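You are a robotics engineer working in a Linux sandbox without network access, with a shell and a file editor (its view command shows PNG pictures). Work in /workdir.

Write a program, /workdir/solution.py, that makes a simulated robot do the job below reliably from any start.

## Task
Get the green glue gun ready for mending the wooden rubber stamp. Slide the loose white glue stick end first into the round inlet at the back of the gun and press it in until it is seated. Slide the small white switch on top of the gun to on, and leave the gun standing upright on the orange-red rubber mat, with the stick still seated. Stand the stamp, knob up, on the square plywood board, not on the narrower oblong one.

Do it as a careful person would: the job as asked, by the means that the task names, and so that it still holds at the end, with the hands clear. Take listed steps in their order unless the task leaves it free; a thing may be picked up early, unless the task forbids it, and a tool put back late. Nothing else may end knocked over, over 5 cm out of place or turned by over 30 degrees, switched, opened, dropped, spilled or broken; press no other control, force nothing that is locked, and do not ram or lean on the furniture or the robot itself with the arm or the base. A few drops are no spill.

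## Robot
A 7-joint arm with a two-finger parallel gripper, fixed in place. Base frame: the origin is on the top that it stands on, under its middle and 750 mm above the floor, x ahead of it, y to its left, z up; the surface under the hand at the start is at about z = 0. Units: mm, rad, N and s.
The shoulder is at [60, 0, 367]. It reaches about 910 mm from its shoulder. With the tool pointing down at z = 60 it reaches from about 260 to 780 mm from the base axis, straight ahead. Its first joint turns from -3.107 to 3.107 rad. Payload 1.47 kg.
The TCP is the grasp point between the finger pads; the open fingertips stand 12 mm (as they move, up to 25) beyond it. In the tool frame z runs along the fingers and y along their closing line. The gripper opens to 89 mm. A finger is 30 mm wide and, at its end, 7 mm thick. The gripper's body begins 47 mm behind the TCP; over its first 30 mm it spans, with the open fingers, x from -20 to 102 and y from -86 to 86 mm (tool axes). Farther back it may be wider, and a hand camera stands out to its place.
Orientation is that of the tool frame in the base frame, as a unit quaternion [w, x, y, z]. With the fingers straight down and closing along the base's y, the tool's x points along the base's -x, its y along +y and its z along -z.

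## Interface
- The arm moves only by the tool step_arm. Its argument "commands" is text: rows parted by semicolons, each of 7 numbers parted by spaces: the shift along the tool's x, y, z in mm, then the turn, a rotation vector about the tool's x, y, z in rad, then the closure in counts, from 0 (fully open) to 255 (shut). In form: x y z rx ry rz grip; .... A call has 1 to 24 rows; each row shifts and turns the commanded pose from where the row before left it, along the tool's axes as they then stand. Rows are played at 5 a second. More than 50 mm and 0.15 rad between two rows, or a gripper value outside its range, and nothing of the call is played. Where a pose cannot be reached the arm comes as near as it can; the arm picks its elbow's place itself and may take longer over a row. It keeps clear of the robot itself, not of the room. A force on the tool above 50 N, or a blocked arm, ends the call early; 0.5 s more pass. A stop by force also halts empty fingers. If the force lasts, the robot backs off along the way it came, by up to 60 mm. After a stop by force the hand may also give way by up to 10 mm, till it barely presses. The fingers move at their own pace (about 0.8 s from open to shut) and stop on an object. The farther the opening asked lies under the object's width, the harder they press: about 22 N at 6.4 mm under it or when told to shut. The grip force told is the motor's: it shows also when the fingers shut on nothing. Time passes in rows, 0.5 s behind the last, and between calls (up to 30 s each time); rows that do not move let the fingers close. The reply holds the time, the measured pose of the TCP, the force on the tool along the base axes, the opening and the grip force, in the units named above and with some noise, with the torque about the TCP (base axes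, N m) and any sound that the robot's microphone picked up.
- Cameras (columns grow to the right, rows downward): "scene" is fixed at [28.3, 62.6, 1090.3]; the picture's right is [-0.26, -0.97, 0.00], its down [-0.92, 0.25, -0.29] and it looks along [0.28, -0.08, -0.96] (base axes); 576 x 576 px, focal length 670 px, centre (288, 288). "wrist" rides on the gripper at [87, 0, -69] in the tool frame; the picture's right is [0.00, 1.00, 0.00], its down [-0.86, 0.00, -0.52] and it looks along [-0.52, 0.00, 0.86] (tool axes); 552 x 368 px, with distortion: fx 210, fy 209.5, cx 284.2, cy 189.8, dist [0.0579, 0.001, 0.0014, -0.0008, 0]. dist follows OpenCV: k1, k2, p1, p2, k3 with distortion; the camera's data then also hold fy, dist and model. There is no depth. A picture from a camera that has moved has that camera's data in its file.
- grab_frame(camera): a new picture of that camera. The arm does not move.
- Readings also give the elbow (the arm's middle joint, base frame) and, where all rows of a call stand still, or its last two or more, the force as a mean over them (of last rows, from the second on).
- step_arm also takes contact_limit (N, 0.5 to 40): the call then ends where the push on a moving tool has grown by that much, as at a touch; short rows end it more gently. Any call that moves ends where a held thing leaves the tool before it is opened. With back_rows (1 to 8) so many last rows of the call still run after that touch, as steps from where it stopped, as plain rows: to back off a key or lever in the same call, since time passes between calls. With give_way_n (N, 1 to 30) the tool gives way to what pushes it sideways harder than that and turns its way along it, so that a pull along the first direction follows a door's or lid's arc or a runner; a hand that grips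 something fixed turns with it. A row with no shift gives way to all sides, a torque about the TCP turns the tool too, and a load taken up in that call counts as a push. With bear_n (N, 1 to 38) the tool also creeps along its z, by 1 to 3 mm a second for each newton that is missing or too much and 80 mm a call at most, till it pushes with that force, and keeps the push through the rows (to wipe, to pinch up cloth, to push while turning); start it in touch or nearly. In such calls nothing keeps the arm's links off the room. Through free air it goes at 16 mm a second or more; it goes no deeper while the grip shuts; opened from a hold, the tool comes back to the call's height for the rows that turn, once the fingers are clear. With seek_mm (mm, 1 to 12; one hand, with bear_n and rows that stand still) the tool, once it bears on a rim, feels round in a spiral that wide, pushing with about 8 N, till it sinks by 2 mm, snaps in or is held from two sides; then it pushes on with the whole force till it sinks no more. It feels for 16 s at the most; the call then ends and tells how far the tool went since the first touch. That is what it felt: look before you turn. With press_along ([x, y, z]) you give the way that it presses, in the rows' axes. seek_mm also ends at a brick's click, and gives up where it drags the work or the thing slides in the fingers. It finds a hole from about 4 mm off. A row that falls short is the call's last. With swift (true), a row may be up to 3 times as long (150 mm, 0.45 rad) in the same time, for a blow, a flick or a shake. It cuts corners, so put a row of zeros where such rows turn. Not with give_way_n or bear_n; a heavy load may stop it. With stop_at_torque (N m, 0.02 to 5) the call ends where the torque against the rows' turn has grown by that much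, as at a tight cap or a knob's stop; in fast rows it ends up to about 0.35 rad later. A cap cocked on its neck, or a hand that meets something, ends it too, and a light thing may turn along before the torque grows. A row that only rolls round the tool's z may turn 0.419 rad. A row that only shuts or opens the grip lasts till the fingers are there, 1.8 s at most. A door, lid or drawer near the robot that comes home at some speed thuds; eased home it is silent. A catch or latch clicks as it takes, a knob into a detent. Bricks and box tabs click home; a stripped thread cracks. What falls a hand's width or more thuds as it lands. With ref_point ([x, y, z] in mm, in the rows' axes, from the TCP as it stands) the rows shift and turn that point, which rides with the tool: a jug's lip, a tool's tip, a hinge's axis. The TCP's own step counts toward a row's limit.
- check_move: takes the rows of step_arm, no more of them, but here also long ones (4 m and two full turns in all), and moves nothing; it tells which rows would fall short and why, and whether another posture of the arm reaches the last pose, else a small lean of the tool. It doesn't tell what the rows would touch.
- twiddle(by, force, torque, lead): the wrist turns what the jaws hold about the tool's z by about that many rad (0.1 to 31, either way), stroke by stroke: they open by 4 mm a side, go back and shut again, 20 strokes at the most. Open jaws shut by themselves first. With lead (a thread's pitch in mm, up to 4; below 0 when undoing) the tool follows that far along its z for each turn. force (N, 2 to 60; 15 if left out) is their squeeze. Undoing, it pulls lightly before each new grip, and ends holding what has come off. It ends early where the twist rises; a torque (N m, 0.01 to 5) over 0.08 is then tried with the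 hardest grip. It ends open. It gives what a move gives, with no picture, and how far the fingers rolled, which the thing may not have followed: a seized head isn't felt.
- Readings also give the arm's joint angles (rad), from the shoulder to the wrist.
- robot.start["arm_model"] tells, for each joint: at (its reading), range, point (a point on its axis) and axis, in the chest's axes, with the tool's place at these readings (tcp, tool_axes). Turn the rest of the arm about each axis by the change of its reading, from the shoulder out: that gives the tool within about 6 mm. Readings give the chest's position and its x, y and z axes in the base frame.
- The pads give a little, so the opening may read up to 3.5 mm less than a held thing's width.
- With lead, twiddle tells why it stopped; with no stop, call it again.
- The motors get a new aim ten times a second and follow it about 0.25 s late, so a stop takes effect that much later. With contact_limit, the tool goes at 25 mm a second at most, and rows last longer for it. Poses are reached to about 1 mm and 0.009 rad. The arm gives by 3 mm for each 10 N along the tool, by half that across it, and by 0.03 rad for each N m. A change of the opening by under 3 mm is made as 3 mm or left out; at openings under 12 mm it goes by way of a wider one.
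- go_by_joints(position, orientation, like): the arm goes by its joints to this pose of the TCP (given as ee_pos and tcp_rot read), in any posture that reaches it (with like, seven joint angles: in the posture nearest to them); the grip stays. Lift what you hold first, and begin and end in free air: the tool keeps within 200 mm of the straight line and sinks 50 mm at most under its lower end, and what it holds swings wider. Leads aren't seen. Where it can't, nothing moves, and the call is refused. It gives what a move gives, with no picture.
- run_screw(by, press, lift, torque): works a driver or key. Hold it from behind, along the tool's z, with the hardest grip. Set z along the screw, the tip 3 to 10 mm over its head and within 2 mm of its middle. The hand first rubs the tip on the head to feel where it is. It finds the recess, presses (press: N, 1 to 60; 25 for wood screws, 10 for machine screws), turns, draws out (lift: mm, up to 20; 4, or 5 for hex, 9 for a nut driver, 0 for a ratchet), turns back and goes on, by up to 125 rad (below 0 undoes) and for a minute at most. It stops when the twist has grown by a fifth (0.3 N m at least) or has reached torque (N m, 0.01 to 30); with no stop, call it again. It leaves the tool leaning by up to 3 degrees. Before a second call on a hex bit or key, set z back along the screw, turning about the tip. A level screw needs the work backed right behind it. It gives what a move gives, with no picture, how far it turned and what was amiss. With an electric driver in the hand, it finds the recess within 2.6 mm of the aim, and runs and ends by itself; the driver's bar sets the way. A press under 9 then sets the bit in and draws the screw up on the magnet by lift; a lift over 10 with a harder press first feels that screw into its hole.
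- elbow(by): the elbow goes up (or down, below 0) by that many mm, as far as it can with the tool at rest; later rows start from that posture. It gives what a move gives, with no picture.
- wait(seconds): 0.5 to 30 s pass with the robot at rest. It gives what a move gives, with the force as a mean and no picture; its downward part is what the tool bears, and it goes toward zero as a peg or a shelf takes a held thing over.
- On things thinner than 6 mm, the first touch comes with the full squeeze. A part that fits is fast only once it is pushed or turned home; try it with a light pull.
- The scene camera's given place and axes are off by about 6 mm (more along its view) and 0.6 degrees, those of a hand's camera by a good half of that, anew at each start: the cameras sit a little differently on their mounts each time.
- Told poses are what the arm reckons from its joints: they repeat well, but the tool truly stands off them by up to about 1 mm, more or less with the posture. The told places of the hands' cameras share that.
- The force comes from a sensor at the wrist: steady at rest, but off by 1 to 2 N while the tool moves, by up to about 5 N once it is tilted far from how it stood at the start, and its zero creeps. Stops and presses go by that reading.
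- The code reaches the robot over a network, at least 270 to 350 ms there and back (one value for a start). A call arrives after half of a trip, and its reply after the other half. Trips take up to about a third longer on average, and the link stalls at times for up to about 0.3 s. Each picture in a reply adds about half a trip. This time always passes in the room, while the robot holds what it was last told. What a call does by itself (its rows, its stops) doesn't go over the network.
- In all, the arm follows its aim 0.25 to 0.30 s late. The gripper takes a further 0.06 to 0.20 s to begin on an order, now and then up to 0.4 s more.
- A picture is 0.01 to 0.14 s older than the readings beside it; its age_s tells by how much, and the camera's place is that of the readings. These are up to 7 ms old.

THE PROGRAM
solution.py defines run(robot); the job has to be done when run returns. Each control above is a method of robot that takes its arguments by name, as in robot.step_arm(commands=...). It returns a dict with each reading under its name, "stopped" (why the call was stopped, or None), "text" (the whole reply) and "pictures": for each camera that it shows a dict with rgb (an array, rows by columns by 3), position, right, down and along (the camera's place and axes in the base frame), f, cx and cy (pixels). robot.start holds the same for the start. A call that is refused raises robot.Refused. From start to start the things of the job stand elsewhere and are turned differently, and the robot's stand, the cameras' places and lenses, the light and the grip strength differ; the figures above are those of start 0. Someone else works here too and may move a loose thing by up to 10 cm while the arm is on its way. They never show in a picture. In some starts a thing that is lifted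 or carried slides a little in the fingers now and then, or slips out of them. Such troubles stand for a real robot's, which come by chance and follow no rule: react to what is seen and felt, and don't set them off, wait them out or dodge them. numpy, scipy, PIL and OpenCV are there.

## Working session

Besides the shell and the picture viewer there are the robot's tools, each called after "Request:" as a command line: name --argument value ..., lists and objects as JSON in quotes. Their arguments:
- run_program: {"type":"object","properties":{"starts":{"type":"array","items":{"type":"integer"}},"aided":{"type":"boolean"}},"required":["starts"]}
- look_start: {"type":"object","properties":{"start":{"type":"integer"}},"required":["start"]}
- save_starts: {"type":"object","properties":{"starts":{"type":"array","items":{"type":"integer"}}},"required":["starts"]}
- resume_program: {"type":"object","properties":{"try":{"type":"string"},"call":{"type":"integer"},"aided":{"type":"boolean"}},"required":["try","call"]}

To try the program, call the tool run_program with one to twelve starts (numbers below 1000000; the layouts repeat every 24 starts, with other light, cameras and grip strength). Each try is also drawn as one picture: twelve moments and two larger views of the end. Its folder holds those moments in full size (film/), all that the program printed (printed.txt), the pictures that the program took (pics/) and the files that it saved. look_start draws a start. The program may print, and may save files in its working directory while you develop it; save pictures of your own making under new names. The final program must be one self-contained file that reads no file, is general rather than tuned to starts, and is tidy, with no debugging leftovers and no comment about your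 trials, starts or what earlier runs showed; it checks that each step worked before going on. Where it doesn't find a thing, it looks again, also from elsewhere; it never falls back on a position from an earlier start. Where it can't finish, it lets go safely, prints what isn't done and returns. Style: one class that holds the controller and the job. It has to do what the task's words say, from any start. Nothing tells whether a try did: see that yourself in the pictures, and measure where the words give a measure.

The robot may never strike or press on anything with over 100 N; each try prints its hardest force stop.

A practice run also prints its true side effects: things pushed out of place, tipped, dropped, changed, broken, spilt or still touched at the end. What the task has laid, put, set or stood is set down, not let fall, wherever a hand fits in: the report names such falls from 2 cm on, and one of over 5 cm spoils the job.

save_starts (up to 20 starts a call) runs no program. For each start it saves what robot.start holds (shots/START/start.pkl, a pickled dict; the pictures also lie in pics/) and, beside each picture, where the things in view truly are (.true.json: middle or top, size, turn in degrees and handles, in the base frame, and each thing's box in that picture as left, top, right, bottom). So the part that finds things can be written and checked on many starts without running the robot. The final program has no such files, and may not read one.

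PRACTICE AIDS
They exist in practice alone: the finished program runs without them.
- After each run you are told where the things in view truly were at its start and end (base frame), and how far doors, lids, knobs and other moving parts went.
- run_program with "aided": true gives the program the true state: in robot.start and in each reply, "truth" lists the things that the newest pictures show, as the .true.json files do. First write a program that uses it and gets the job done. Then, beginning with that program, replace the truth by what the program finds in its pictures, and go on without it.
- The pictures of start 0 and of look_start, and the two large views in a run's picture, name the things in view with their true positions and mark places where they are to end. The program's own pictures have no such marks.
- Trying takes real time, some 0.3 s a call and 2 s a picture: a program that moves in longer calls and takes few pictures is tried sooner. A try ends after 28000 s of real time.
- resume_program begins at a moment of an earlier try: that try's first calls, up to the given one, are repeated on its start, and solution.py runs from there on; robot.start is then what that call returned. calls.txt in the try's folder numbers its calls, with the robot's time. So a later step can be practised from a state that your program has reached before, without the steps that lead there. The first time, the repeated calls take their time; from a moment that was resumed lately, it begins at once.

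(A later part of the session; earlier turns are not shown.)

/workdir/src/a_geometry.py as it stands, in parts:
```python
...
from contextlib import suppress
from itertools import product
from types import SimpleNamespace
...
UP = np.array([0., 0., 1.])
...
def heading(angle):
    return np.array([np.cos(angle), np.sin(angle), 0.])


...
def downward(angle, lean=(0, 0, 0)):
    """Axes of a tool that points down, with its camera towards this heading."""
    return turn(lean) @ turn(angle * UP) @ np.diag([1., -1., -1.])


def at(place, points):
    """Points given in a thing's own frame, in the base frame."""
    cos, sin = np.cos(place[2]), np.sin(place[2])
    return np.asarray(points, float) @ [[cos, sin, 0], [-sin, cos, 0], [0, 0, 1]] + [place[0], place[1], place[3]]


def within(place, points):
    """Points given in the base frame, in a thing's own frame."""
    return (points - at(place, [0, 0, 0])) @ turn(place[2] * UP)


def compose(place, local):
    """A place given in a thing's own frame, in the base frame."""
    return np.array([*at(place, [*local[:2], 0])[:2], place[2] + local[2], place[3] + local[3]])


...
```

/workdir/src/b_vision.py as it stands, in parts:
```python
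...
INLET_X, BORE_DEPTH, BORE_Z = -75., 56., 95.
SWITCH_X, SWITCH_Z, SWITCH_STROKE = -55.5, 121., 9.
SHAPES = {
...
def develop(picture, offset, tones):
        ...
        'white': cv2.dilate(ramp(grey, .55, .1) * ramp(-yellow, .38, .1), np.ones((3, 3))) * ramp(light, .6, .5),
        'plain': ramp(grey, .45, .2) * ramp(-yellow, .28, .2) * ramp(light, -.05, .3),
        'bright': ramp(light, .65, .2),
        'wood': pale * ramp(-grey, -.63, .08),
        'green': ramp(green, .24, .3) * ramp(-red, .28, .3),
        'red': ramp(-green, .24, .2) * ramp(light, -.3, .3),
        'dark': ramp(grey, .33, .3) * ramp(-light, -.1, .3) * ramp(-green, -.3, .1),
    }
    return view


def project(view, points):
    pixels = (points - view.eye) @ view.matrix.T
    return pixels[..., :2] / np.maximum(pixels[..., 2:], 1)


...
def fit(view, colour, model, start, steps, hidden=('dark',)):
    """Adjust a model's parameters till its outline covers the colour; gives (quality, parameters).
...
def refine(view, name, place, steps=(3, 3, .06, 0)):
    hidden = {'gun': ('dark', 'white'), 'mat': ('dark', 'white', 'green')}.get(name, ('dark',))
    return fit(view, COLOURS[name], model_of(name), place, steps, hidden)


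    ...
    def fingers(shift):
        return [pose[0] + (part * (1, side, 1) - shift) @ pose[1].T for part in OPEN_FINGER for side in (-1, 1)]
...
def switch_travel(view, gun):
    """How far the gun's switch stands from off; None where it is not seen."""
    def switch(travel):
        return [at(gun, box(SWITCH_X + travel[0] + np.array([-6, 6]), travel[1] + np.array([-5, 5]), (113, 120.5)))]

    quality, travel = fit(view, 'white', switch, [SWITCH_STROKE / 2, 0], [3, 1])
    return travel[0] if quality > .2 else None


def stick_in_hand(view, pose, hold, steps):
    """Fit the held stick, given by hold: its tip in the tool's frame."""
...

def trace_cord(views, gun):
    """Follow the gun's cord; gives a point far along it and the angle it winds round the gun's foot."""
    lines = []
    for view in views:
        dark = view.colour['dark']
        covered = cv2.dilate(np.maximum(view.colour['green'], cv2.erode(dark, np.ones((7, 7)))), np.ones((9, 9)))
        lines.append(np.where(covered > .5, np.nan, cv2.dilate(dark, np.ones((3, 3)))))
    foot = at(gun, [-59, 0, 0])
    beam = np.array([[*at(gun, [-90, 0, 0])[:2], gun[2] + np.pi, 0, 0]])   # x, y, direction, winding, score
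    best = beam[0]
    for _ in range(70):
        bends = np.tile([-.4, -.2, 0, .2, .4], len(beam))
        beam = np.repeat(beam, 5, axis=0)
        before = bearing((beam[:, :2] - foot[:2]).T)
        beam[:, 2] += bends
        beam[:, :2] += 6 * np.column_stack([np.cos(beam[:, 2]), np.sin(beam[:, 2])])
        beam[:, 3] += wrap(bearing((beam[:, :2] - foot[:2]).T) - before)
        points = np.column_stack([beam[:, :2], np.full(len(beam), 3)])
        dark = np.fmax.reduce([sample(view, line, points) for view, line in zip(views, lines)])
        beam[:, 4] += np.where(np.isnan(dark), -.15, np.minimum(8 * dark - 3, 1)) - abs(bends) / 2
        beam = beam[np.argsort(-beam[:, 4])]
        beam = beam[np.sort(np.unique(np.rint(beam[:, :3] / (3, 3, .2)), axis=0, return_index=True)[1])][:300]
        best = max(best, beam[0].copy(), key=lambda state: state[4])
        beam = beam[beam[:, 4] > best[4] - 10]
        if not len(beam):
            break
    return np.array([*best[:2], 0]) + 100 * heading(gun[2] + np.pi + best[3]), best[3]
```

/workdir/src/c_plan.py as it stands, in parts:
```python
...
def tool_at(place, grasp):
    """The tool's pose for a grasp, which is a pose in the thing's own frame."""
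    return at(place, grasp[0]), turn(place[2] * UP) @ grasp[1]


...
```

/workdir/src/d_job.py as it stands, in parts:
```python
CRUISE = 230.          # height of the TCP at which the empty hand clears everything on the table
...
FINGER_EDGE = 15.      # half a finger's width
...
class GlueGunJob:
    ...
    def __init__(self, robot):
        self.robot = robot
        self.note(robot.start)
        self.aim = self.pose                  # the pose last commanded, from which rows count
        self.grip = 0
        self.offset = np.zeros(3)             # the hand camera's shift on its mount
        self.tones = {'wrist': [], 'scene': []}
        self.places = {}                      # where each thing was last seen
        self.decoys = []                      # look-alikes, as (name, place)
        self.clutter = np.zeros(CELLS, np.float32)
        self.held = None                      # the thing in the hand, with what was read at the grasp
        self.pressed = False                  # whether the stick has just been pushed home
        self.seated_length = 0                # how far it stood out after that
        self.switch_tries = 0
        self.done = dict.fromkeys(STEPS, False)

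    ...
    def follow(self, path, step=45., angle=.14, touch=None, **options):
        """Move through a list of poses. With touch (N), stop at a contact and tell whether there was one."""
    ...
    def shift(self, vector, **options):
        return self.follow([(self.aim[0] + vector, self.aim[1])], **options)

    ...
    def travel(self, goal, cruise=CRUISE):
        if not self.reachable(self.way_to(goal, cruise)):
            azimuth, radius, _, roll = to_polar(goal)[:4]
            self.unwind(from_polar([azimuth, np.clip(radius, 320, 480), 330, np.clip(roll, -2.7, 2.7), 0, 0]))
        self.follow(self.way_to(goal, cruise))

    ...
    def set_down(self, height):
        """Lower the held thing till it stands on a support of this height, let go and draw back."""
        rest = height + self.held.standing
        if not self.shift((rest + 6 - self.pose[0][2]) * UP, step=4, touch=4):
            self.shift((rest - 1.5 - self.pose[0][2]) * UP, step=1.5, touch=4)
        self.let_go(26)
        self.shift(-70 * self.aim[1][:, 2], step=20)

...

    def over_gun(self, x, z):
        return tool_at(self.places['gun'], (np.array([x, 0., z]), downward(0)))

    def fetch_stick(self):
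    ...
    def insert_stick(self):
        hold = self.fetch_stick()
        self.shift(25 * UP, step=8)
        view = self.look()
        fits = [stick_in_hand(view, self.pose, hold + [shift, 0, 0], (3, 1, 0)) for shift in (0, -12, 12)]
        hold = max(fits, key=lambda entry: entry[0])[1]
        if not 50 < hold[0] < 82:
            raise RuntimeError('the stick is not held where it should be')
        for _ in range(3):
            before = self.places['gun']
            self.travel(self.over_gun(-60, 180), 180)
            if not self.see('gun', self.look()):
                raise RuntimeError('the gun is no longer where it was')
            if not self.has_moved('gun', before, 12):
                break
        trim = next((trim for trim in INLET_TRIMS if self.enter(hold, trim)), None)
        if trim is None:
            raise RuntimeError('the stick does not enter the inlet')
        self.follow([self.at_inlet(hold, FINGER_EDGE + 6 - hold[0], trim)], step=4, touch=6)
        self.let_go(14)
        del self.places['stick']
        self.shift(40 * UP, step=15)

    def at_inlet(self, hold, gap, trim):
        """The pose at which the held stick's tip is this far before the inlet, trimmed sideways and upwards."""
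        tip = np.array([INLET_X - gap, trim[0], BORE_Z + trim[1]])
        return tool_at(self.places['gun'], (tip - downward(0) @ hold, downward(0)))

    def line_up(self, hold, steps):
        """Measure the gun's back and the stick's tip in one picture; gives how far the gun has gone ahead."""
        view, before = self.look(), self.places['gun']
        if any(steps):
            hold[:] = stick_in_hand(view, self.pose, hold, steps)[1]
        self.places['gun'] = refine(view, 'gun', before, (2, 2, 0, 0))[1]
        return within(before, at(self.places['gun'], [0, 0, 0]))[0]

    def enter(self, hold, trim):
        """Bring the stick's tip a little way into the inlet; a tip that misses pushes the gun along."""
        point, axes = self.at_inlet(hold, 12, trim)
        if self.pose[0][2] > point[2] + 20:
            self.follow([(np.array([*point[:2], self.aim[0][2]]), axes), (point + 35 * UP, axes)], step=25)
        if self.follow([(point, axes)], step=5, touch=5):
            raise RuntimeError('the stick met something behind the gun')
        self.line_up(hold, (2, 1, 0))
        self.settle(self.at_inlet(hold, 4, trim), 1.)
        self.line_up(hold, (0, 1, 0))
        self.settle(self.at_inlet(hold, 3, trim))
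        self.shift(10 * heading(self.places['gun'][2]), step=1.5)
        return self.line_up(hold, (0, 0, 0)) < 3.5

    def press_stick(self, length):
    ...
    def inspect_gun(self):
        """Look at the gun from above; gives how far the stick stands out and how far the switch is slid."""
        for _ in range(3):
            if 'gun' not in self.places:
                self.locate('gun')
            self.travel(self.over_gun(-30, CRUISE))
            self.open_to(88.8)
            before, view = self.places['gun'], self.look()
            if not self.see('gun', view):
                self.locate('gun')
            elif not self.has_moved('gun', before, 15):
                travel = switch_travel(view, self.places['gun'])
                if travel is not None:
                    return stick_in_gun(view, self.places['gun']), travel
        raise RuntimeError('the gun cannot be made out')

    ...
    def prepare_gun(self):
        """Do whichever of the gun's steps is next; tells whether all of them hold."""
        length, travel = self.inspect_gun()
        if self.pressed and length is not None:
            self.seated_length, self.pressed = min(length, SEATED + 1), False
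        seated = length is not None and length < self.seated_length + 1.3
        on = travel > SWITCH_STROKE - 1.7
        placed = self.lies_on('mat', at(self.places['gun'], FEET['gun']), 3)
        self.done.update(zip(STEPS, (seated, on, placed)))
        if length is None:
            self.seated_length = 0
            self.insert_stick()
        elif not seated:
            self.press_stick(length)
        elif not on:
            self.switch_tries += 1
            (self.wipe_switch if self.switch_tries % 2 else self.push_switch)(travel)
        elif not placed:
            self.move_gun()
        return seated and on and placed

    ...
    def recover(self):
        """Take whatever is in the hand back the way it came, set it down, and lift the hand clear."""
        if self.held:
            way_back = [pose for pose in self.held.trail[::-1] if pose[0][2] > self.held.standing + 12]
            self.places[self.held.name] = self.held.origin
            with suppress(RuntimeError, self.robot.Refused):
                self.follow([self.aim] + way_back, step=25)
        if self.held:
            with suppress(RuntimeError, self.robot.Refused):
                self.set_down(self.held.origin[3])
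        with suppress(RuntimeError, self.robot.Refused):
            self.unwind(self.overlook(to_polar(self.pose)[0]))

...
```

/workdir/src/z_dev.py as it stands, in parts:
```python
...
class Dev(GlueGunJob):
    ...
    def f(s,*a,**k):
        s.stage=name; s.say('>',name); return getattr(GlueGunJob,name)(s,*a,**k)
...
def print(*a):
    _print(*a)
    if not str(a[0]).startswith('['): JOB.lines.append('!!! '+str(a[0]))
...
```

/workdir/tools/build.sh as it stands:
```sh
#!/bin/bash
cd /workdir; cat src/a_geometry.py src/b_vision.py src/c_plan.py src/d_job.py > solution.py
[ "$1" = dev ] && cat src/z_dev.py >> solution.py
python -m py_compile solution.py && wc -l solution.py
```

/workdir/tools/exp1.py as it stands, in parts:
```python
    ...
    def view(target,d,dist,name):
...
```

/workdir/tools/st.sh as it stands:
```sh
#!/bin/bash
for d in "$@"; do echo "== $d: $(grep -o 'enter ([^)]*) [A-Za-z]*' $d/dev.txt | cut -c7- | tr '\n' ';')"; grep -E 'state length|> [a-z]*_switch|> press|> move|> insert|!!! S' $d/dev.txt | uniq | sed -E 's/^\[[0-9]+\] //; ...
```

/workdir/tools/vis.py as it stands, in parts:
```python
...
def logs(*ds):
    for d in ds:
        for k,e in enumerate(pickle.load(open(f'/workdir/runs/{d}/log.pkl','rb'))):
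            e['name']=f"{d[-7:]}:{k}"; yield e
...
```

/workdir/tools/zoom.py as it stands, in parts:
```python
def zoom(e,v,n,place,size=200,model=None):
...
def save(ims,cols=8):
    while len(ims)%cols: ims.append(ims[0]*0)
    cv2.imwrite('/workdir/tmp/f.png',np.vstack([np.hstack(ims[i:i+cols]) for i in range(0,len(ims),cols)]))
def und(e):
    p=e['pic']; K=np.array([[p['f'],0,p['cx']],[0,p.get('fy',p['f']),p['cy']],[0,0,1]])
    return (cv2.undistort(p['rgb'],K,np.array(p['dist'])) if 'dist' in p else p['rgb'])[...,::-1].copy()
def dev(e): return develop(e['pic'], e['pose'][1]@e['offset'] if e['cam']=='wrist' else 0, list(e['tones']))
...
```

```bash
cd /workdir && python - <<'E'
def rep(a,b,n=1):
    global s
    assert s.count(a)==n,(a,s.count(a)); s=s.replace(a,b)
p='src/b_vision.py'; s=open(p).read()
rep("SWITCH_X, SWITCH_Z, SWITCH_STROKE = -55.5, 121., 9.","SWITCH_X, SWITCH_Z, SWITCH_STROKE = -54.4, 121., 9.")
rep('''    """How far the gun's switch stands from off; None where it is not seen."""
''','''    """How far the gun's switch, a gap in the green of its barrel, stands from off; None where it is not seen."""
''')
rep('''    quality, travel = fit(view, 'white', switch, [SWITCH_STROKE / 2, 0], [3, 1])
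    return travel[0] if quality > .2 else None
''','''    quality, travel = fit(view, 'not green', switch, [SWITCH_STROKE / 2, 0], [3, 1], hidden=())
    return travel[0] if quality > .1 and -3 < travel[0] < SWITCH_STROKE + 3 else None
''')
rep('''    }
    return view
''','''    }
    view.colour['not green'] = 1 - view.colour['green']
    return view
''')
rep('''def trace_cord(views, gun):''','''def stick_girth(view, pose, hold):
    """How wide the held stick looks near its tip, in pixels; this changes when it tilts in the fingers."""
    (column, top), (_, bottom) = project(view, pose[0] + (hold - [[7, 0, 0], [20, 0, 0]]) @ pose[1].T).astype(int)
    return np.median(view.colour['plain'][top:bottom, column - 17:column + 18].sum(axis=1))


def trace_cord(views, gun):''')
open(p,'w').write(s)
p='src/a_geometry.py'; s=open(p).read()
rep("from itertools import product","from itertools import cycle, product")
open(p,'w').write(s)
p='src/d_job.py'; s=open(p).read()
rep('''        self.switch_tries = 0
''','''        self.switch_moves = cycle((self.wipe_switch, self.push_switch))
        self.viewpoints = cycle(((-30, 25), (-30, -25), (-55, 0)))   # places over the gun to look from
''')
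rep('''            self.switch_tries += 1
            (self.wipe_switch if self.switch_tries % 2 else self.push_switch)(travel)
''','''            next(self.switch_moves)(travel)
''')
rep('''    def over_gun(self, x, z):
        return tool_at(self.places['gun'], (np.array([x, 0., z]), downward(0)))
''','''    def over_gun(self, x, z, y=0.):
        return tool_at(self.places['gun'], (np.array([x, y, z]), downward(0)))
''')
rep('''            self.travel(self.over_gun(-30, CRUISE))
''','''            x, y = next(self.viewpoints)
            self.travel(self.over_gun(x, CRUISE, y))
''')
rep("on = travel > SWITCH_STROKE - 1.7","on = travel > SWITCH_STROKE - 1.5")
rep('''            raise RuntimeError('the stick is not held where it should be')
''','''            raise RuntimeError('the stick is not held where it should be')
        self.held.girth = stick_girth(view, self.pose, hold)
''')
rep('''        self.follow([self.at_inlet(hold, FINGER_EDGE + 6 - hold[0], trim)], step=4, touch=6)
''','''        self.follow([self.at_inlet(hold, FINGER_EDGE + 6 - hold[0], trim)], step=4, touch=6)
        if self.line_up(hold, ()) > 12 or self.gap(hold) > -25:
            raise RuntimeError('the stick has not gone into the gun')
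''')
rep('''        if any(steps):
            hold[:] = stick_in_hand(view, self.pose, hold, steps)[1]
''','''        if steps:
            hold[:] = stick_in_hand(view, self.pose, hold, steps)[1]
            if abs(stick_girth(view, self.pose, hold) / self.held.girth - 1) > .12:
                raise RuntimeError('the stick has tilted in the fingers')
''')
rep('''        self.shift(10 * heading(self.places['gun'][2]), step=1.5)
        return self.line_up(hold, (0, 0, 0)) < 3.5
''','''        self.shift(9 * heading(self.places['gun'][2]), step=1.5)
        return self.line_up(hold, ()) < 3
''')
rep('''        if self.line_up(hold, ()) > 12 or self.gap(hold) > -25:
''','''        self.line_up(hold, ())
        if within(self.places['gun'], self.pose[0] + self.pose[1] @ hold)[0] < INLET_X + 25:
''')
rep('''        rest = height + self.held.standing
        if not self.shift((rest + 6 - self.pose[0][2]) * UP, step=4, touch=4):
            self.shift((rest - 1.5 - self.pose[0][2]) * UP, step=1.5, touch=4)
''','''        rest = height + self.held.standing
        touch = 12 if self.held.name == 'stick' else 4    # enough to level a stick that has tilted
        if not self.shift((rest + 6 - self.pose[0][2]) * UP, step=4, touch=touch):
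            self.shift((rest - 1.5 - self.pose[0][2]) * UP, step=1.5, touch=touch)
''')
rep('''            way_back = [pose for pose in self.held.trail[::-1] if pose[0][2] > self.held.standing + 12]
''','''            lowest = self.held.standing + (60 if self.held.name == 'stick' else 12)
            way_back = [pose for pose in self.held.trail[::-1] if pose[0][2] > lowest]
''')
open(p,'w').write(s)
E
tools/build.sh dev
cat > tmp/a.py <<'E'
exec(open('tools/vis.py').read()); exec(open('tools/zoom.py').read())
L=list(logs('026_start14'))
for k in (15,55):
  e=L[k]; v=dev(e); g=refine(v,'gun',e['places']['gun'],(2,2,0,0))[1]
  for back in (10,20,35):
    b=compose(g,[-back,0,0,0]); r=refine(v,'gun',b,(2,2,0,0))[1]; print(k,back,within(g,at(r,[0,0,0])).round(1))
E
python tmp/a.py
```

```text
1163 solution.py
15 10 [-0.1 -0.   0. ]
15 20 [-0. -0.  0.]
15 35 [-0.3 -0.   0. ]
55 10 [0.1 0.1 0. ]
55 20 [0.1 0.1 0. ]
55 35 [-0.2  0.   0. ]
```

Request:
run_program --starts '[44,45,46,47,25,26,38,43,24,27]' --aided true

```text
start 44: the program ran to its end; ended at 307 s after 219 calls; force stops 0; side effects: none; picture: runs/027_start44/film.png
truly, at the start (base frame, mm): hot melt stick middle [270.0, -120.0, 5.0], turned -90.0 degrees; glue gun inlet top [522.0, -247.0, 95.0], turned -105.0 degrees; glue gun switch middle [517.0, -282.0, 117.0], slid to 0.0 (shut 0.0, open 9.0); rubber stamp middle [96.0, -198.0, 38.0], turned -142.0 degrees; plywood coaster blank middle [309.0, -5.0, 3.0], turned 30.0 degrees; glue gun middle [525.0, -228.0, 56.0], turned 81.0 degrees; iron rest top [249.0, -342.0, 6.0], turned -102.0 degrees; silicone iron rest middle [249.0, -342.0, 3.0], turned -102.0 degrees; glue gun trigger middle [523.0, -239.0, 56.0], slid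 to -0.0 (shut 0.0, open 13.0)
truly, at the end (base frame, mm): hot melt stick middle [316.0, -356.0, 100.0], turned 79.0 degrees; glue gun inlet top [267.0, -346.0, 101.0], turned -3.0 degrees; glue gun switch middle [293.0, -352.0, 123.0], slid to 9.0 (shut 0.0, open 9.0); rubber stamp middle [308.0, -4.0, 43.0], turned -64.0 degrees; plywood coaster blank middle [309.0, -5.0, 3.0], turned 30.0 degrees; glue gun middle [248.0, -343.0, 62.0], turned 168.0 degrees; iron rest top [249.0, -342.0, 6.0], turned -102.0 degrees; silicone iron rest middle [249.0, -342.0, 3.0], turned -102.0 degrees
truly, parts that move: glue gun switch slides from 0 (shut) to 9 (open) mm: 0 at the start, 0 to 9 on the way, 9 at the end; glue gun trigger slides from 0 (shut) to 13 (open) mm: -0 at the start, -0 to -0 on the way, -0 at the end; dryer switch slides from 0 (shut) to 9 (open) mm: 0 at the start, 0 to 0 on the way, 0 at the end; glue pump slides from 0 (shut) to 13 (open) mm: -0 at the start, -0 to -0 on the way, -0 at the end
Setback: the fingers have missed the stick.
[69]   see #12 stick True q=0.91 shift 79.2 err [ 0.4  1.7 -0.2]
The job is done.

start 45: the program ran to its end; ended at 287 s after 210 calls; force stops 0; side effects: none; picture: runs/027_start45/film.png
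truly, at the start (base frame, mm): hot melt stick middle [270.0, -120.0, 5.0], turned -90.0 degrees; glue gun inlet top [423.0, -212.0, 95.0], turned -169.0 degrees; glue gun switch middle [388.0, -220.0, 117.0], slid to 0.0 (shut 0.0, open 9.0); rubber stamp middle [0.0, -197.0, 38.0], turned 69.0 degrees; plywood coaster blank middle [312.0, 22.0, 3.0], turned -140.0 degrees; glue gun middle [441.0, -207.0, 56.0], turned 13.0 degrees; iron rest top [364.0, -441.0, 6.0], turned 117.0 degrees; ribbon reel middle [-130.0, -360.0, 8.0], turned 90.0 degrees
truly, at the end (base frame, mm): hot melt stick middle [423.0, -411.0, 100.0], turned 116.0 degrees; glue gun inlet top [378.0, -434.0, 101.0], turned 8.0 degrees; glue gun switch middle [403.0, -422.0, 123.0], slid to 9.0 (shut 0.0, open 9.0); rubber stamp middle [310.0, 23.0, 43.0], turned -179.0 degrees; plywood coaster blank middle [312.0, 22.0, 3.0], turned -140.0 degrees; glue gun middle [362.0, -443.0, 62.0], turned -153.0 degrees; iron rest top [364.0, -441.0, 6.0], turned 117.0 degrees; silicone iron rest middle [364.0, -441.0, 3.0], turned 117.0 degrees; glue drip tile middle [450.0, -38.0, 3.0], turned 94.0 degrees
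truly, parts that move: glue gun switch slides from 0 (shut) to 9 (open) mm: 0 at the start, 0 to 9 on the way, 9 at the end; dryer switch slides from 0 (shut) to 9 (open) mm: 0 at the start, 0 to 0 on the way, 0 at the end; glue pump slides from 0 (shut) to 13 (open) mm: -0 at the start, -0 to -0 on the way, -0 at the end; glue gun trigger slides from 0 (shut) to 13 (open) mm: -0 at the start, -0 to -0 on the way, -0 at the end
The job is done.

start 46: the program ran to its end; ended at 276 s after 196 calls; force stops 0; side effects: none; picture: runs/027_start46/film.png
truly, at the start (base frame, mm): hot melt stick middle [354.0, 42.0, 5.0], turned -135.0 degrees; glue gun inlet top [372.0, -109.0, 95.0], turned -19.0 degrees; glue gun switch middle [406.0, -120.0, 117.0], slid to 0.0 (shut 0.0, open 9.0); rubber stamp middle [190.0, 47.0, 38.0], turned -26.0 degrees; plywood coaster blank middle [276.0, 165.0, 3.0], turned 61.0 degrees; glue gun middle [354.0, -103.0, 56.0], turned 162.0 degrees; iron rest top [226.0, -281.0, 6.0], turned -39.0 degrees
truly, at the end (base frame, mm): hot melt stick middle [282.0, -237.0, 100.0], turned 126.0 degrees; glue gun inlet top [241.0, -266.0, 101.0], turned 26.0 degrees; glue gun switch middle [263.0, -250.0, 123.0], slid to 9.0 (shut 0.0, open 9.0); rubber stamp middle [276.0, 161.0, 43.0], turned -8.0 degrees; plywood coaster blank middle [276.0, 165.0, 3.0], turned 61.0 degrees; glue gun middle [226.0, -278.0, 62.0], turned -144.0 degrees; iron rest top [226.0, -281.0, 6.0], turned -39.0 degrees; silicone iron rest middle [226.0, -281.0, 3.0], turned -39.0 degrees
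truly, parts that move: glue gun switch slides from 0 (shut) to 9 (open) mm: 0 at the start, 0 to 9 on the way, 9 at the end; glue gun trigger slides from 0 (shut) to 13 (open) mm: -0 at the start, -0 to -0 on the way, -0 at the end; dryer switch slides from 0 (shut) to 9 (open) mm: 0 at the start, 0 to 0 on the way, 0 at the end
The job is done.

start 47: the program ran to its end; ended at 488 s after 381 calls; force stops 0; side effects: none; picture: runs/027_start47/film.png
truly, at the start (base frame, mm): hot melt stick middle [283.0, 42.0, 5.0], turned -135.0 degrees; glue gun inlet top [439.0, -196.0, 95.0], turned 111.0 degrees; glue gun switch middle [426.0, -162.0, 117.0], slid to 0.0 (shut 0.0, open 9.0); rubber stamp middle [218.0, 24.0, 38.0], turned 53.0 degrees; plywood coaster blank middle [373.0, 105.0, 3.0], turned -79.0 degrees; glue gun middle [446.0, -213.0, 56.0], turned -70.0 degrees; iron rest top [161.0, -272.0, 6.0], turned 36.0 degrees
truly, at the end (base frame, mm): hot melt stick middle [422.0, -152.0, 94.0], turned 20.0 degrees; glue gun inlet top [440.0, -199.0, 95.0], turned 112.0 degrees; glue gun switch middle [431.0, -173.0, 117.0], slid to 9.0 (shut 0.0, open 9.0); rubber stamp middle [373.0, 105.0, 43.0], turned 64.0 degrees; plywood coaster blank middle [373.0, 105.0, 3.0], turned -79.0 degrees; glue gun middle [447.0, -216.0, 56.0], turned -70.0 degrees; iron rest top [161.0, -272.0, 6.0], turned 36.0 degrees; flat paste brush middle [512.0, 266.0, 87.0], turned 45.0 degrees; brush pot middle [530.0, 247.0, 40.0], turned 45.0 degrees; dryer switch middle [612.0, 18.0, 58.0], slid to 0.0 (shut 0.0, open 9.0); glue drip tile middle [468.0, -27.0, 3.0], turned 49.0 degrees; craft dryer middle [629.0, 35.0, 27.0], turned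 45.0 degrees; plywood offcut middle [435.0, 364.0, 2.0], turned 131.0 degrees; glue pump bottle middle [672.0, 290.0, 67.0], turned -135.0 degrees; blank gift card middle [296.0, 368.0, 0.0], its own corners [[289.0, 294.0, 0.0], [365.0, 396.0, 0.0], [304.0, 441.0, 0.0], [228.0, 340.0, 0.0]], 100% lying open
truly, parts that move: glue gun switch slides from 0 (shut) to 9 (open) mm: 0 at the start, 0 to 9 on the way, 9 at the end; glue gun trigger slides from 0 (shut) to 13 (open) mm: -0 at the start, -0 to -0 on the way, -0 at the end; dryer switch slides from 0 (shut) to 9 (open) mm: 0 at the start, 0 to 0 on the way, 0 at the end; glue pump slides from 0 (shut) to 13 (open) mm: -0 at the start, -0 to -0 on the way, -0 at the end
Setback: the way to the mat is out of reach.
Setback: the way to the mat is out of reach.
Setback: the way to the mat is out of reach.
Setback: the way to the mat is out of reach.
Setback: the way to the mat is out of reach.
Setback: the way to the mat is out of reach.
Setback: the way to the mat is out of reach.
Setback: the way to the mat is out of reach.
Setback: the way to the mat is out of reach.
Setback: the way to the mat is out of reach.
Setback: the way to the mat is out of reach.
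Setback: the way to the mat is out of reach.
Setback: the way to the mat is out of reach.
Setback: the way to the mat is out of reach.
Setback: the way to the mat is out of reach.
Setback: the way to the mat is out of reach.
Setback: the way to the mat is out of reach.
Not done: stand the gun on the mat.

start 25: the program ran to its end; ended at 263 s after 187 calls; force stops 0; side effects: none; picture: runs/027_start25/film.png
truly, at the start (base frame, mm): hot melt stick middle [220.0, 280.0, 5.0], turned -90.0 degrees; glue gun inlet top [420.0, 196.0, 95.0], turned -26.0 degrees; glue gun switch middle [455.0, 185.0, 117.0], slid to 0.0 (shut 0.0, open 9.0); rubber stamp middle [84.0, 427.0, 38.0], turned -9.0 degrees; plywood coaster blank middle [256.0, 376.0, 3.0], turned -151.0 degrees; glue gun middle [402.0, 201.0, 56.0], turned 162.0 degrees; iron rest top [350.0, -36.0, 6.0], turned -152.0 degrees; flat paste brush middle [224.0, 600.0, 87.0], turned 90.0 degrees
truly, at the end (base frame, mm): hot melt stick middle [397.0, -84.0, 100.0], turned -138.0 degrees; glue gun inlet top [364.0, -47.0, 101.0], turned -39.0 degrees; glue gun switch middle [382.0, -67.0, 123.0], slid to 9.0 (shut 0.0, open 9.0); rubber stamp middle [256.0, 375.0, 43.0], turned -33.0 degrees; plywood coaster blank middle [256.0, 376.0, 3.0], turned -151.0 degrees; glue gun middle [351.0, -33.0, 62.0], turned 133.0 degrees; silicone iron rest middle [350.0, -36.0, 3.0], turned -152.0 degrees
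truly, parts that move: glue gun switch slides from 0 (shut) to 9 (open) mm: 0 at the start, 0 to 9 on the way, 9 at the end; dryer switch slides from 0 (shut) to 9 (open) mm: 0 at the start, 0 to 0 on the way, 0 at the end; glue pump slides from 0 (shut) to 13 (open) mm: -0 at the start, -0 to -0 on the way, -0 at the end; glue gun trigger slides from 0 (shut) to 13 (open) mm: -0 at the start, -0 to -0 on the way, -0 at the end
The job is done.

start 26: the program ran to its end; ended at 320 s after 212 calls; force stops 0; side effects: none; picture: runs/027_start26/film.png
truly, at the start (base frame, mm): hot melt stick middle [283.0, 42.0, 5.0], turned -135.0 degrees; glue gun inlet top [391.0, -129.0, 95.0], turned 22.0 degrees; glue gun switch middle [425.0, -116.0, 117.0], slid to 0.0 (shut 0.0, open 9.0); rubber stamp middle [219.0, 246.0, 38.0], turned 1.0 degrees; plywood coaster blank middle [422.0, 149.0, 3.0], turned -93.0 degrees; glue gun middle [374.0, -136.0, 56.0], turned -159.0 degrees; iron rest top [112.0, -226.0, 6.0], turned 143.0 degrees
truly, at the end (base frame, mm): hot melt stick middle [172.0, -190.0, 100.0], turned 123.0 degrees; glue gun inlet top [129.0, -216.0, 101.0], turned -16.0 degrees; glue gun switch middle [152.0, -202.0, 123.0], slid to 9.0 (shut 0.0, open 9.0); rubber stamp middle [422.0, 150.0, 43.0], turned -34.0 degrees; plywood coaster blank middle [422.0, 149.0, 3.0], turned -93.0 degrees; glue gun middle [113.0, -226.0, 62.0], turned -148.0 degrees; iron rest top [112.0, -226.0, 6.0], turned 143.0 degrees; glue gun trigger middle [123.0, -220.0, 62.0], slid to -0.0 (shut 0.0, open 13.0); silicone iron rest middle [112.0, -226.0, 3.0], turned 143.0 degrees
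truly, parts that move: glue gun switch slides from 0 (shut) to 9 (open) mm: 0 at the start, 0 to 9 on the way, 9 at the end; glue gun trigger slides from 0 (shut) to 13 (open) mm: -0 at the start, -0 to -0 on the way, -0 at the end; dryer switch slides from 0 (shut) to 9 (open) mm: 0 at the start, 0 to 0 on the way, 0 at the end; glue pump slides from 0 (shut) to 13 (open) mm: -0 at the start, -0 to -0 on the way, -0 at the end
Setback: the fingers have missed the stick.
[85]   see #12 stick True q=0.89 shift 59.8 err [ 0.   1.8 -0.3]
The job is done.

start 38: the program ran to its end; ended at 231 s after 177 calls; force stops 0; side effects: none; picture: runs/027_start38/film.png
truly, at the start (base frame, mm): hot melt stick middle [170.0, 280.0, 5.0], turned -90.0 degrees; glue gun inlet top [370.0, 199.0, 95.0], turned -75.0 degrees; glue gun switch middle [381.0, 164.0, 117.0], slid to 0.0 (shut 0.0, open 9.0); rubber stamp middle [194.0, 336.0, 38.0], turned -16.0 degrees; plywood coaster blank middle [174.0, 420.0, 3.0], turned 175.0 degrees; glue gun middle [364.0, 217.0, 56.0], turned 107.0 degrees; iron rest top [373.0, 1.0, 6.0], turned -112.0 degrees
truly, at the end (base frame, mm): hot melt stick middle [436.0, -22.0, 100.0], turned 67.0 degrees; glue gun inlet top [390.0, -4.0, 101.0], turned -13.0 degrees; glue gun switch middle [415.0, -14.0, 123.0], slid to 9.0 (shut 0.0, open 9.0); rubber stamp middle [173.0, 419.0, 43.0], turned -9.0 degrees; plywood coaster blank middle [174.0, 420.0, 3.0], turned 175.0 degrees; glue gun middle [372.0, 3.0, 62.0], turned 158.0 degrees; silicone iron rest middle [373.0, 1.0, 3.0], turned -112.0 degrees
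truly, parts that move: glue gun switch slides from 0 (shut) to 9 (open) mm: 0 at the start, 0 to 9 on the way, 9 at the end; dryer switch slides from 0 (shut) to 9 (open) mm: 0 at the start, 0 to 0 on the way, 0 at the end; glue gun trigger slides from 0 (shut) to 13 (open) mm: -0 at the start, -0 to -0 on the way, -0 at the end
The job is done.

start 43: the program ran to its end; ended at 258 s after 196 calls; force stops 0; side effects: none; picture: runs/027_start43/film.png
truly, at the start (base frame, mm): hot melt stick middle [170.0, 280.0, 5.0], turned -90.0 degrees; glue gun inlet top [401.0, 165.0, 95.0], turned 152.0 degrees; glue gun switch middle [367.0, 176.0, 117.0], slid to 0.0 (shut 0.0, open 9.0); rubber stamp middle [204.0, 371.0, 38.0], turned 162.0 degrees; plywood coaster blank middle [307.0, 482.0, 3.0], turned -153.0 degrees; glue gun middle [420.0, 159.0, 56.0], turned -19.0 degrees; iron rest top [376.0, -46.0, 6.0], turned -132.0 degrees; flat paste brush middle [174.0, 600.0, 87.0], turned 90.0 degrees
truly, at the end (base frame, mm): hot melt stick middle [429.0, -91.0, 100.0], turned 46.0 degrees; glue gun inlet top [391.0, -58.0, 101.0], turned -47.0 degrees; glue gun switch middle [411.0, -76.0, 123.0], slid to 9.0 (shut 0.0, open 9.0); rubber stamp middle [306.0, 483.0, 43.0], turned 157.0 degrees; plywood coaster blank middle [307.0, 482.0, 3.0], turned -153.0 degrees; glue gun middle [377.0, -45.0, 62.0], turned 137.0 degrees; silicone iron rest middle [376.0, -46.0, 3.0], turned -132.0 degrees
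truly, parts that move: glue gun switch slides from 0 (shut) to 9 (open) mm: 0 at the start, 0 to 9 on the way, 9 at the end; dryer switch slides from 0 (shut) to 9 (open) mm: 0 at the start, 0 to 0 on the way, 0 at the end; glue gun trigger slides from 0 (shut) to 13 (open) mm: -0 at the start, -0 to -0 on the way, -0 at the end
The job is done.

start 24: the program ran to its end; ended at 281 s after 192 calls; force stops 0; side effects: none; picture: runs/027_start24/film.png
truly, at the start (base frame, mm): hot melt stick middle [318.0, 78.0, 5.0], turned -135.0 degrees; glue gun inlet top [472.0, -164.0, 95.0], turned 120.0 degrees; glue gun switch middle [507.0, -173.0, 117.0], slid to 0.0 (shut 0.0, open 9.0); rubber stamp middle [154.0, 327.0, 38.0], turned 56.0 degrees; plywood coaster blank middle [479.0, 204.0, 3.0], turned 72.0 degrees; glue gun middle [454.0, -159.0, 56.0], turned 165.0 degrees; iron rest top [187.0, -189.0, 6.0], turned 43.0 degrees; flat paste brush middle [547.0, 301.0, 87.0], turned 45.0 degrees; glue pump middle [698.0, 335.0, 166.0], slid to -0.0 (shut 0.0, open 13.0); brush pot middle [566.0, 283.0, 40.0], turned 45.0 degrees; plywood offcut middle [470.0, 399.0, 2.0], turned 131.0 degrees; glue pump bottle middle [707.0, 325.0, 67.0], turned -135.0 degrees; dryer switch middle [647.0, 53.0, 58.0], slid to 0.0 (shut 0.0, open 9.0); blank gift card middle [332.0, 403.0, 0.0], its own corners [[324.0, 329.0, 0.0], [400.0, 431.0, 0.0], [340.0, 477.0, 0.0], [263.0, 375.0, 0.0]], 100% lying open
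truly, at the end (base frame, mm): hot melt stick middle [258.0, -240.0, 100.0], turned 56.0 degrees; glue gun inlet top [216.0, -212.0, 101.0], turned -79.0 degrees; glue gun switch middle [238.0, -227.0, 123.0], slid to 9.0 (shut 0.0, open 9.0); rubber stamp middle [480.0, 206.0, 43.0], turned 7.0 degrees; plywood coaster blank middle [479.0, 204.0, 3.0], turned 72.0 degrees; glue gun middle [199.0, -202.0, 62.0], turned 147.0 degrees; iron rest top [187.0, -189.0, 6.0], turned 43.0 degrees; silicone iron rest middle [187.0, -189.0, 3.0], turned 43.0 degrees
truly, parts that move: glue gun switch slides from 0 (shut) to 9 (open) mm: 0 at the start, 0 to 9 on the way, 9 at the end; glue pump slides from 0 (shut) to 13 (open) mm: -0 at the start, -0 to -0 on the way, -0 at the end; dryer switch slides from 0 (shut) to 9 (open) mm: 0 at the start, 0 to 0 on the way, 0 at the end; glue gun trigger slides from 0 (shut) to 13 (open) mm: -0 at the start, -0 to -0 on the way, -0 at the end
The job is done.

start 27: the program ran to its end; ended at 284 s after 200 calls; force stops 0; side effects: none; picture: runs/027_start27/film.png
truly, at the start (base frame, mm): hot melt stick middle [280.0, -220.0, 5.0], turned 180.0 degrees; glue gun inlet top [150.0, -378.0, 95.0], turned 63.0 degrees; glue gun switch middle [118.0, -360.0, 117.0], slid to 0.0 (shut 0.0, open 9.0); rubber stamp middle [502.0, -142.0, 38.0], turned -26.0 degrees; plywood coaster blank middle [420.0, -252.0, 3.0], turned 52.0 degrees; glue gun middle [166.0, -387.0, 56.0], turned -29.0 degrees; iron rest top [-4.0, -220.0, 6.0], turned 98.0 degrees
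truly, at the end (base frame, mm): hot melt stick middle [61.0, -218.0, 100.0], turned 89.0 degrees; glue gun inlet top [10.0, -218.0, 101.0], turned 70.0 degrees; glue gun switch middle [37.0, -218.0, 123.0], slid to 9.0 (shut 0.0, open 9.0); rubber stamp middle [420.0, -252.0, 43.0], turned -43.0 degrees; plywood coaster blank middle [420.0, -252.0, 3.0], turned 52.0 degrees; glue gun middle [-9.0, -219.0, 62.0], turned -180.0 degrees; iron rest top [-4.0, -220.0, 6.0], turned 98.0 degrees; glue gun trigger middle [3.0, -219.0, 62.0], slid to -0.0 (shut 0.0, open 13.0); silicone iron rest middle [-4.0, -220.0, 3.0], turned 98.0 degrees
truly, parts that move: glue gun switch slides from 0 (shut) to 9 (open) mm: 0 at the start, 0 to 9 on the way, 9 at the end; dryer switch slides from 0 (shut) to 9 (open) mm: 0 at the start, 0 to 0 on the way, 0 at the end; glue gun trigger slides from 0 (shut) to 13 (open) mm: -0 at the start, -0 to -0 on the way, -0 at the end
The job is done.
```

```bash
cd /workdir && tools/st.sh runs/027_* | cut -c1-330; grep -m1 -B6 'to the mat is out' runs/027_start47/dev.txt | cut -c1-200; grep 'cord anchor' runs/027_start47/dev.txt | head -8; cat tools/t_gun.py | head -30
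```

```text
== runs/027_start24: (0, 0.2) True;
L None/-217.7 s0.4/0.0 |> insert_stick|L 53.3/56.0 s0.8/0.0 |> press_stick|L 42.4/44.6 s-0.7/0.0 |> wipe_switch|L 41.4/43.7 s9.4/9.0 |> move_gun|L 42.1/45.2 s9.2/9.0 |L 42.8/45.2 s8.9/9.0 |

== runs/027_start25: (0, 0.2) True;
L None/-222.5 s0.8/0.0 |> insert_stick|L 49.6/54.1 s0.4/0.0 |> press_stick|L 42.5/43.6 s0.5/0.0 |> wipe_switch|L 42.0/44.6 s9.4/9.0 |> move_gun|L 42.0/43.7 s9.8/9.0 |L 42.7/43.7 s9.3/9.0 |

== runs/027_start26: (0, 0.2) True;
L None/-46.2 s0.9/0.0 |> insert_stick|!!! the fingers have missed the stick.|L None/-22.2 s1.0/0.0 |> insert_stick|L 54.2/56.0 s0.5/0.0 |> press_stick|L 42.0/44.3 s0.9/0.0 |> wipe_switch|L 41.6/44.3 s9.8/9.0 |> move_gun|L 42.5/44.1 s9.4/9.0 |L 42.2/44.1 s9.5/9.0 |

== runs/027_start27: (0, 0.2) True;
L None/-43.7 s-0.1/0.0 |> insert_stick|L 54.0/56.0 s0.6/0.0 |> press_stick|L 42.2/43.9 s0.4/0.0 |> wipe_switch|L 42.2/43.9 s9.0/9.0 |> move_gun|L 42.0/45.0 s9.7/9.0 |L 41.9/45.0 s9.4/9.0 |

== runs/027_start38: (0, 0.2) True;
L None/-142.0 s0.2/0.0 |> insert_stick|L 53.3/54.7 s0.3/0.0 |> press_stick|L 42.2/44.3 s0.2/0.0 |> wipe_switch|L 42.5/44.3 s9.0/9.0 |> move_gun|L 42.4/43.7 s9.5/9.0 |L 43.0/43.7 s9.3/9.0 |

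== runs/027_start43: (0, 0.2) True;
L None/250.8 s0.3/0.0 |> insert_stick|L 54.8/55.6 s0.2/0.0 |> press_stick|L 43.8/44.0 s-0.4/0.0 |> wipe_switch|L 42.8/44.0 s9.1/9.0 |> move_gun|L 41.9/44.4 s9.1/9.0 |L 41.9/44.4 s9.3/9.0 |

== runs/027_start44: (0, 0.2) True;
L None/-91.8 s0.1/0.0 |> insert_stick|!!! the fingers have missed the stick.|L None/-23.1 s0.5/0.0 |> insert_stick|L 54.9/55.9 s0.0/0.0 |> press_stick|L 43.1/43.7 s0.2/0.0 |> wipe_switch|L 43.2/43.7 s8.6/9.0 |> move_gun|L 42.5/44.2 s9.2/9.0 |L 42.5/44.2 s9.3/9.0 |

== runs/027_start45: (0, 0.2) True;
L None/122.0 s0.1/0.0 |> insert_stick|L 56.2/56.2 s0.1/0.0 |> press_stick|L 43.5/43.9 s-0.2/0.0 |> wipe_switch|L 44.3/43.9 s8.6/9.0 |> move_gun|L 43.1/43.9 s9.8/9.0 |L 43.5/43.9 s9.2/9.0 |

== runs/027_start46: (0, 0.2) True;
L None/-69.8 s0.5/0.0 |> insert_stick|L 49.0/54.4 s0.5/0.0 |> press_stick|L 41.9/44.6 s0.3/0.0 |> wipe_switch|L 42.2/44.6 s9.1/9.0 |> move_gun|L 42.6/44.4 s9.3/9.0 |L 41.9/44.4 s9.3/9.0 |

== runs/027_start47: (0, 0.2) True;
L None/270.4 s0.3/0.0 |> insert_stick|L 55.0/55.7 s0.3/0.0 |> press_stick|L 43.1/43.7 s0.0/0.0 |> wipe_switch|L 43.1/43.7 s8.8/9.0 |> move_gun|!!! the way to the mat is out of reach.|L 42.8/43.7 s9.0/9.0 |> move_gun|!!! the way to the mat is out of reach.|L 43.0/43.7 s8.9/9.0 |> move_gun|!!! the way to the mat is out of reach.|L

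[114]    reply [ 429.2 -165.1  144.9] F [0.4, -0.3, 0.4] op 0.0 stopped in row 7: the force on the tool changed by as much as was aske []
[125]   see #19 gun True q=0.84 shift 0.5 err [0.9 1.4 0.4]
[125] state length 43.1 true 43.7 switch 8.8 true 9.0 tilt 0
[125] > move_gun
[132]   cord anchor [ 557.9 -188.1    0. ] winding 597.8
[135]   see #22 mat True q=0.96 shift 2.2 err [-1.6 -0.9  0.4]
!!! Setback: the way to the mat is out of reach.
[132]   cord anchor [ 557.9 -188.1    0. ] winding 597.8
[150]   cord anchor [ 557.8 -161.5    0. ] winding 609.7
[170]   cord anchor [ 558.4 -179.8    0. ] winding 601.5
[188]   cord anchor [ 556.7 -150.8    0. ] winding 614.0
[205]   cord anchor [ 557.3 -174.2    0. ] winding 604.0
[222]   cord anchor [ 557.  -183.5    0. ] winding 599.7
[242]   cord anchor [ 557.  -164.1    0. ] winding 608.3
[260]   cord anchor [ 554.9 -154.4    0. ] winding 612.6
exec(open('/workdir/tools/vis.py').read()); exec(open('/workdir/tools/zoom.py').read())
L=[e for e in logs(*sys.argv[1:]) if e['cam']=='wrist' and e['offset'].any() and 'glue gun' in e['truth']]
def body(p):
    return [lathe([(p[0],p[1]),(p[2],p[3]),(0,p[4]),(25,p[5]),(p[6],p[7]),(p[8],p[9])],height=95),
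            slab([(p[10],80),(p[11],55),(-38,53),(30,78)],p[12]), slab([(p[11],55),(p[13],8),(-46,8),(-40,55)],p[12])]
p0=np.array([-75,12.5,-63,16.3,17,17,47,14.5,61,9.5,-72,-70,11.5,-75.])
W=[]
for e in L:
    v=dev(e); g=true_place(e['truth'],'gun'); g[3]=6 if e['truth']['glue gun']['centre'][2]>63.5 else 0
    if e['name'].split(':')[0]!=L[0]['name'].split(':')[0] or True:
        px=project(v,at(g,[-60,0,95]))
        if not(30<px[0]<520 and 10<px[1]<340) or np.linalg.norm(at(g,[-60,0,95])-v.eye)>400: continue
        W.append((e['name'],g,window(v,'green',model_of('gun')(g),14,420,('dark','white'))))
print(len(W),[w[0] for w in W], L[0]['truth']['glue gun'], L[-1]['truth']['glue gun'], L[0]['truth'].get('glue gun switch'))
def loss(p):
    s=0
    for n,g,c in W:
        m=c.draw([at(g,q) for q in body(p)]); s-=cv2.mean(c.vote,m)[0]*cv2.countNonZero(m)
    return s+20*np.sum((p-p0)**2)
r=minimize(loss,p0,method='Powell',options=dict(xtol=.05,maxfev=2500)); print(np.round(r.x,1),loss(p0),r.fun)
```

```bash
cd /workdir && cat > tmp/a.py <<'E'
exec(open('tools/vis.py').read()); exec(open('tools/zoom.py').read())
L=list(logs('027_start47')); ims=[]
for k in (20,21):
    e=L[k]; v=dev(e); ims.append(und(e)); ims.append(np.uint8(255*v.colour['dark'][...,None].repeat(3,2)))
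save(ims,2); im=cv2.imread('tmp/f.png'); cv2.imwrite('tmp/f.png',cv2.resize(im,None,fx=1.3,fy=1.3))
E
python tmp/a.py; for d in runs/02[2-7]_*; do echo -n "${d:14}:$(grep -m1 'cord anchor' $d/dev.txt 2>/dev/null| awk '{print $NF}') "; done
```

```text
0:-27.0 3:121.3 4:117.4 5:90.3 6:95.2 7:192.4 3: 11:36.1 12:-51.6 13:-46.1 14:60.0 15:24.5 18:187.6 8:21.2 9:13.2 14: 10:10.6 12:-53.1 14:50.8 16:141.6 17:17.7 19:190.0 24:-23.8 25:11.9 26:-61.0 27:121.4 38:73.0 43:190.8 44:108.1 45:161.5 46:-25.2 47:597.8 
```

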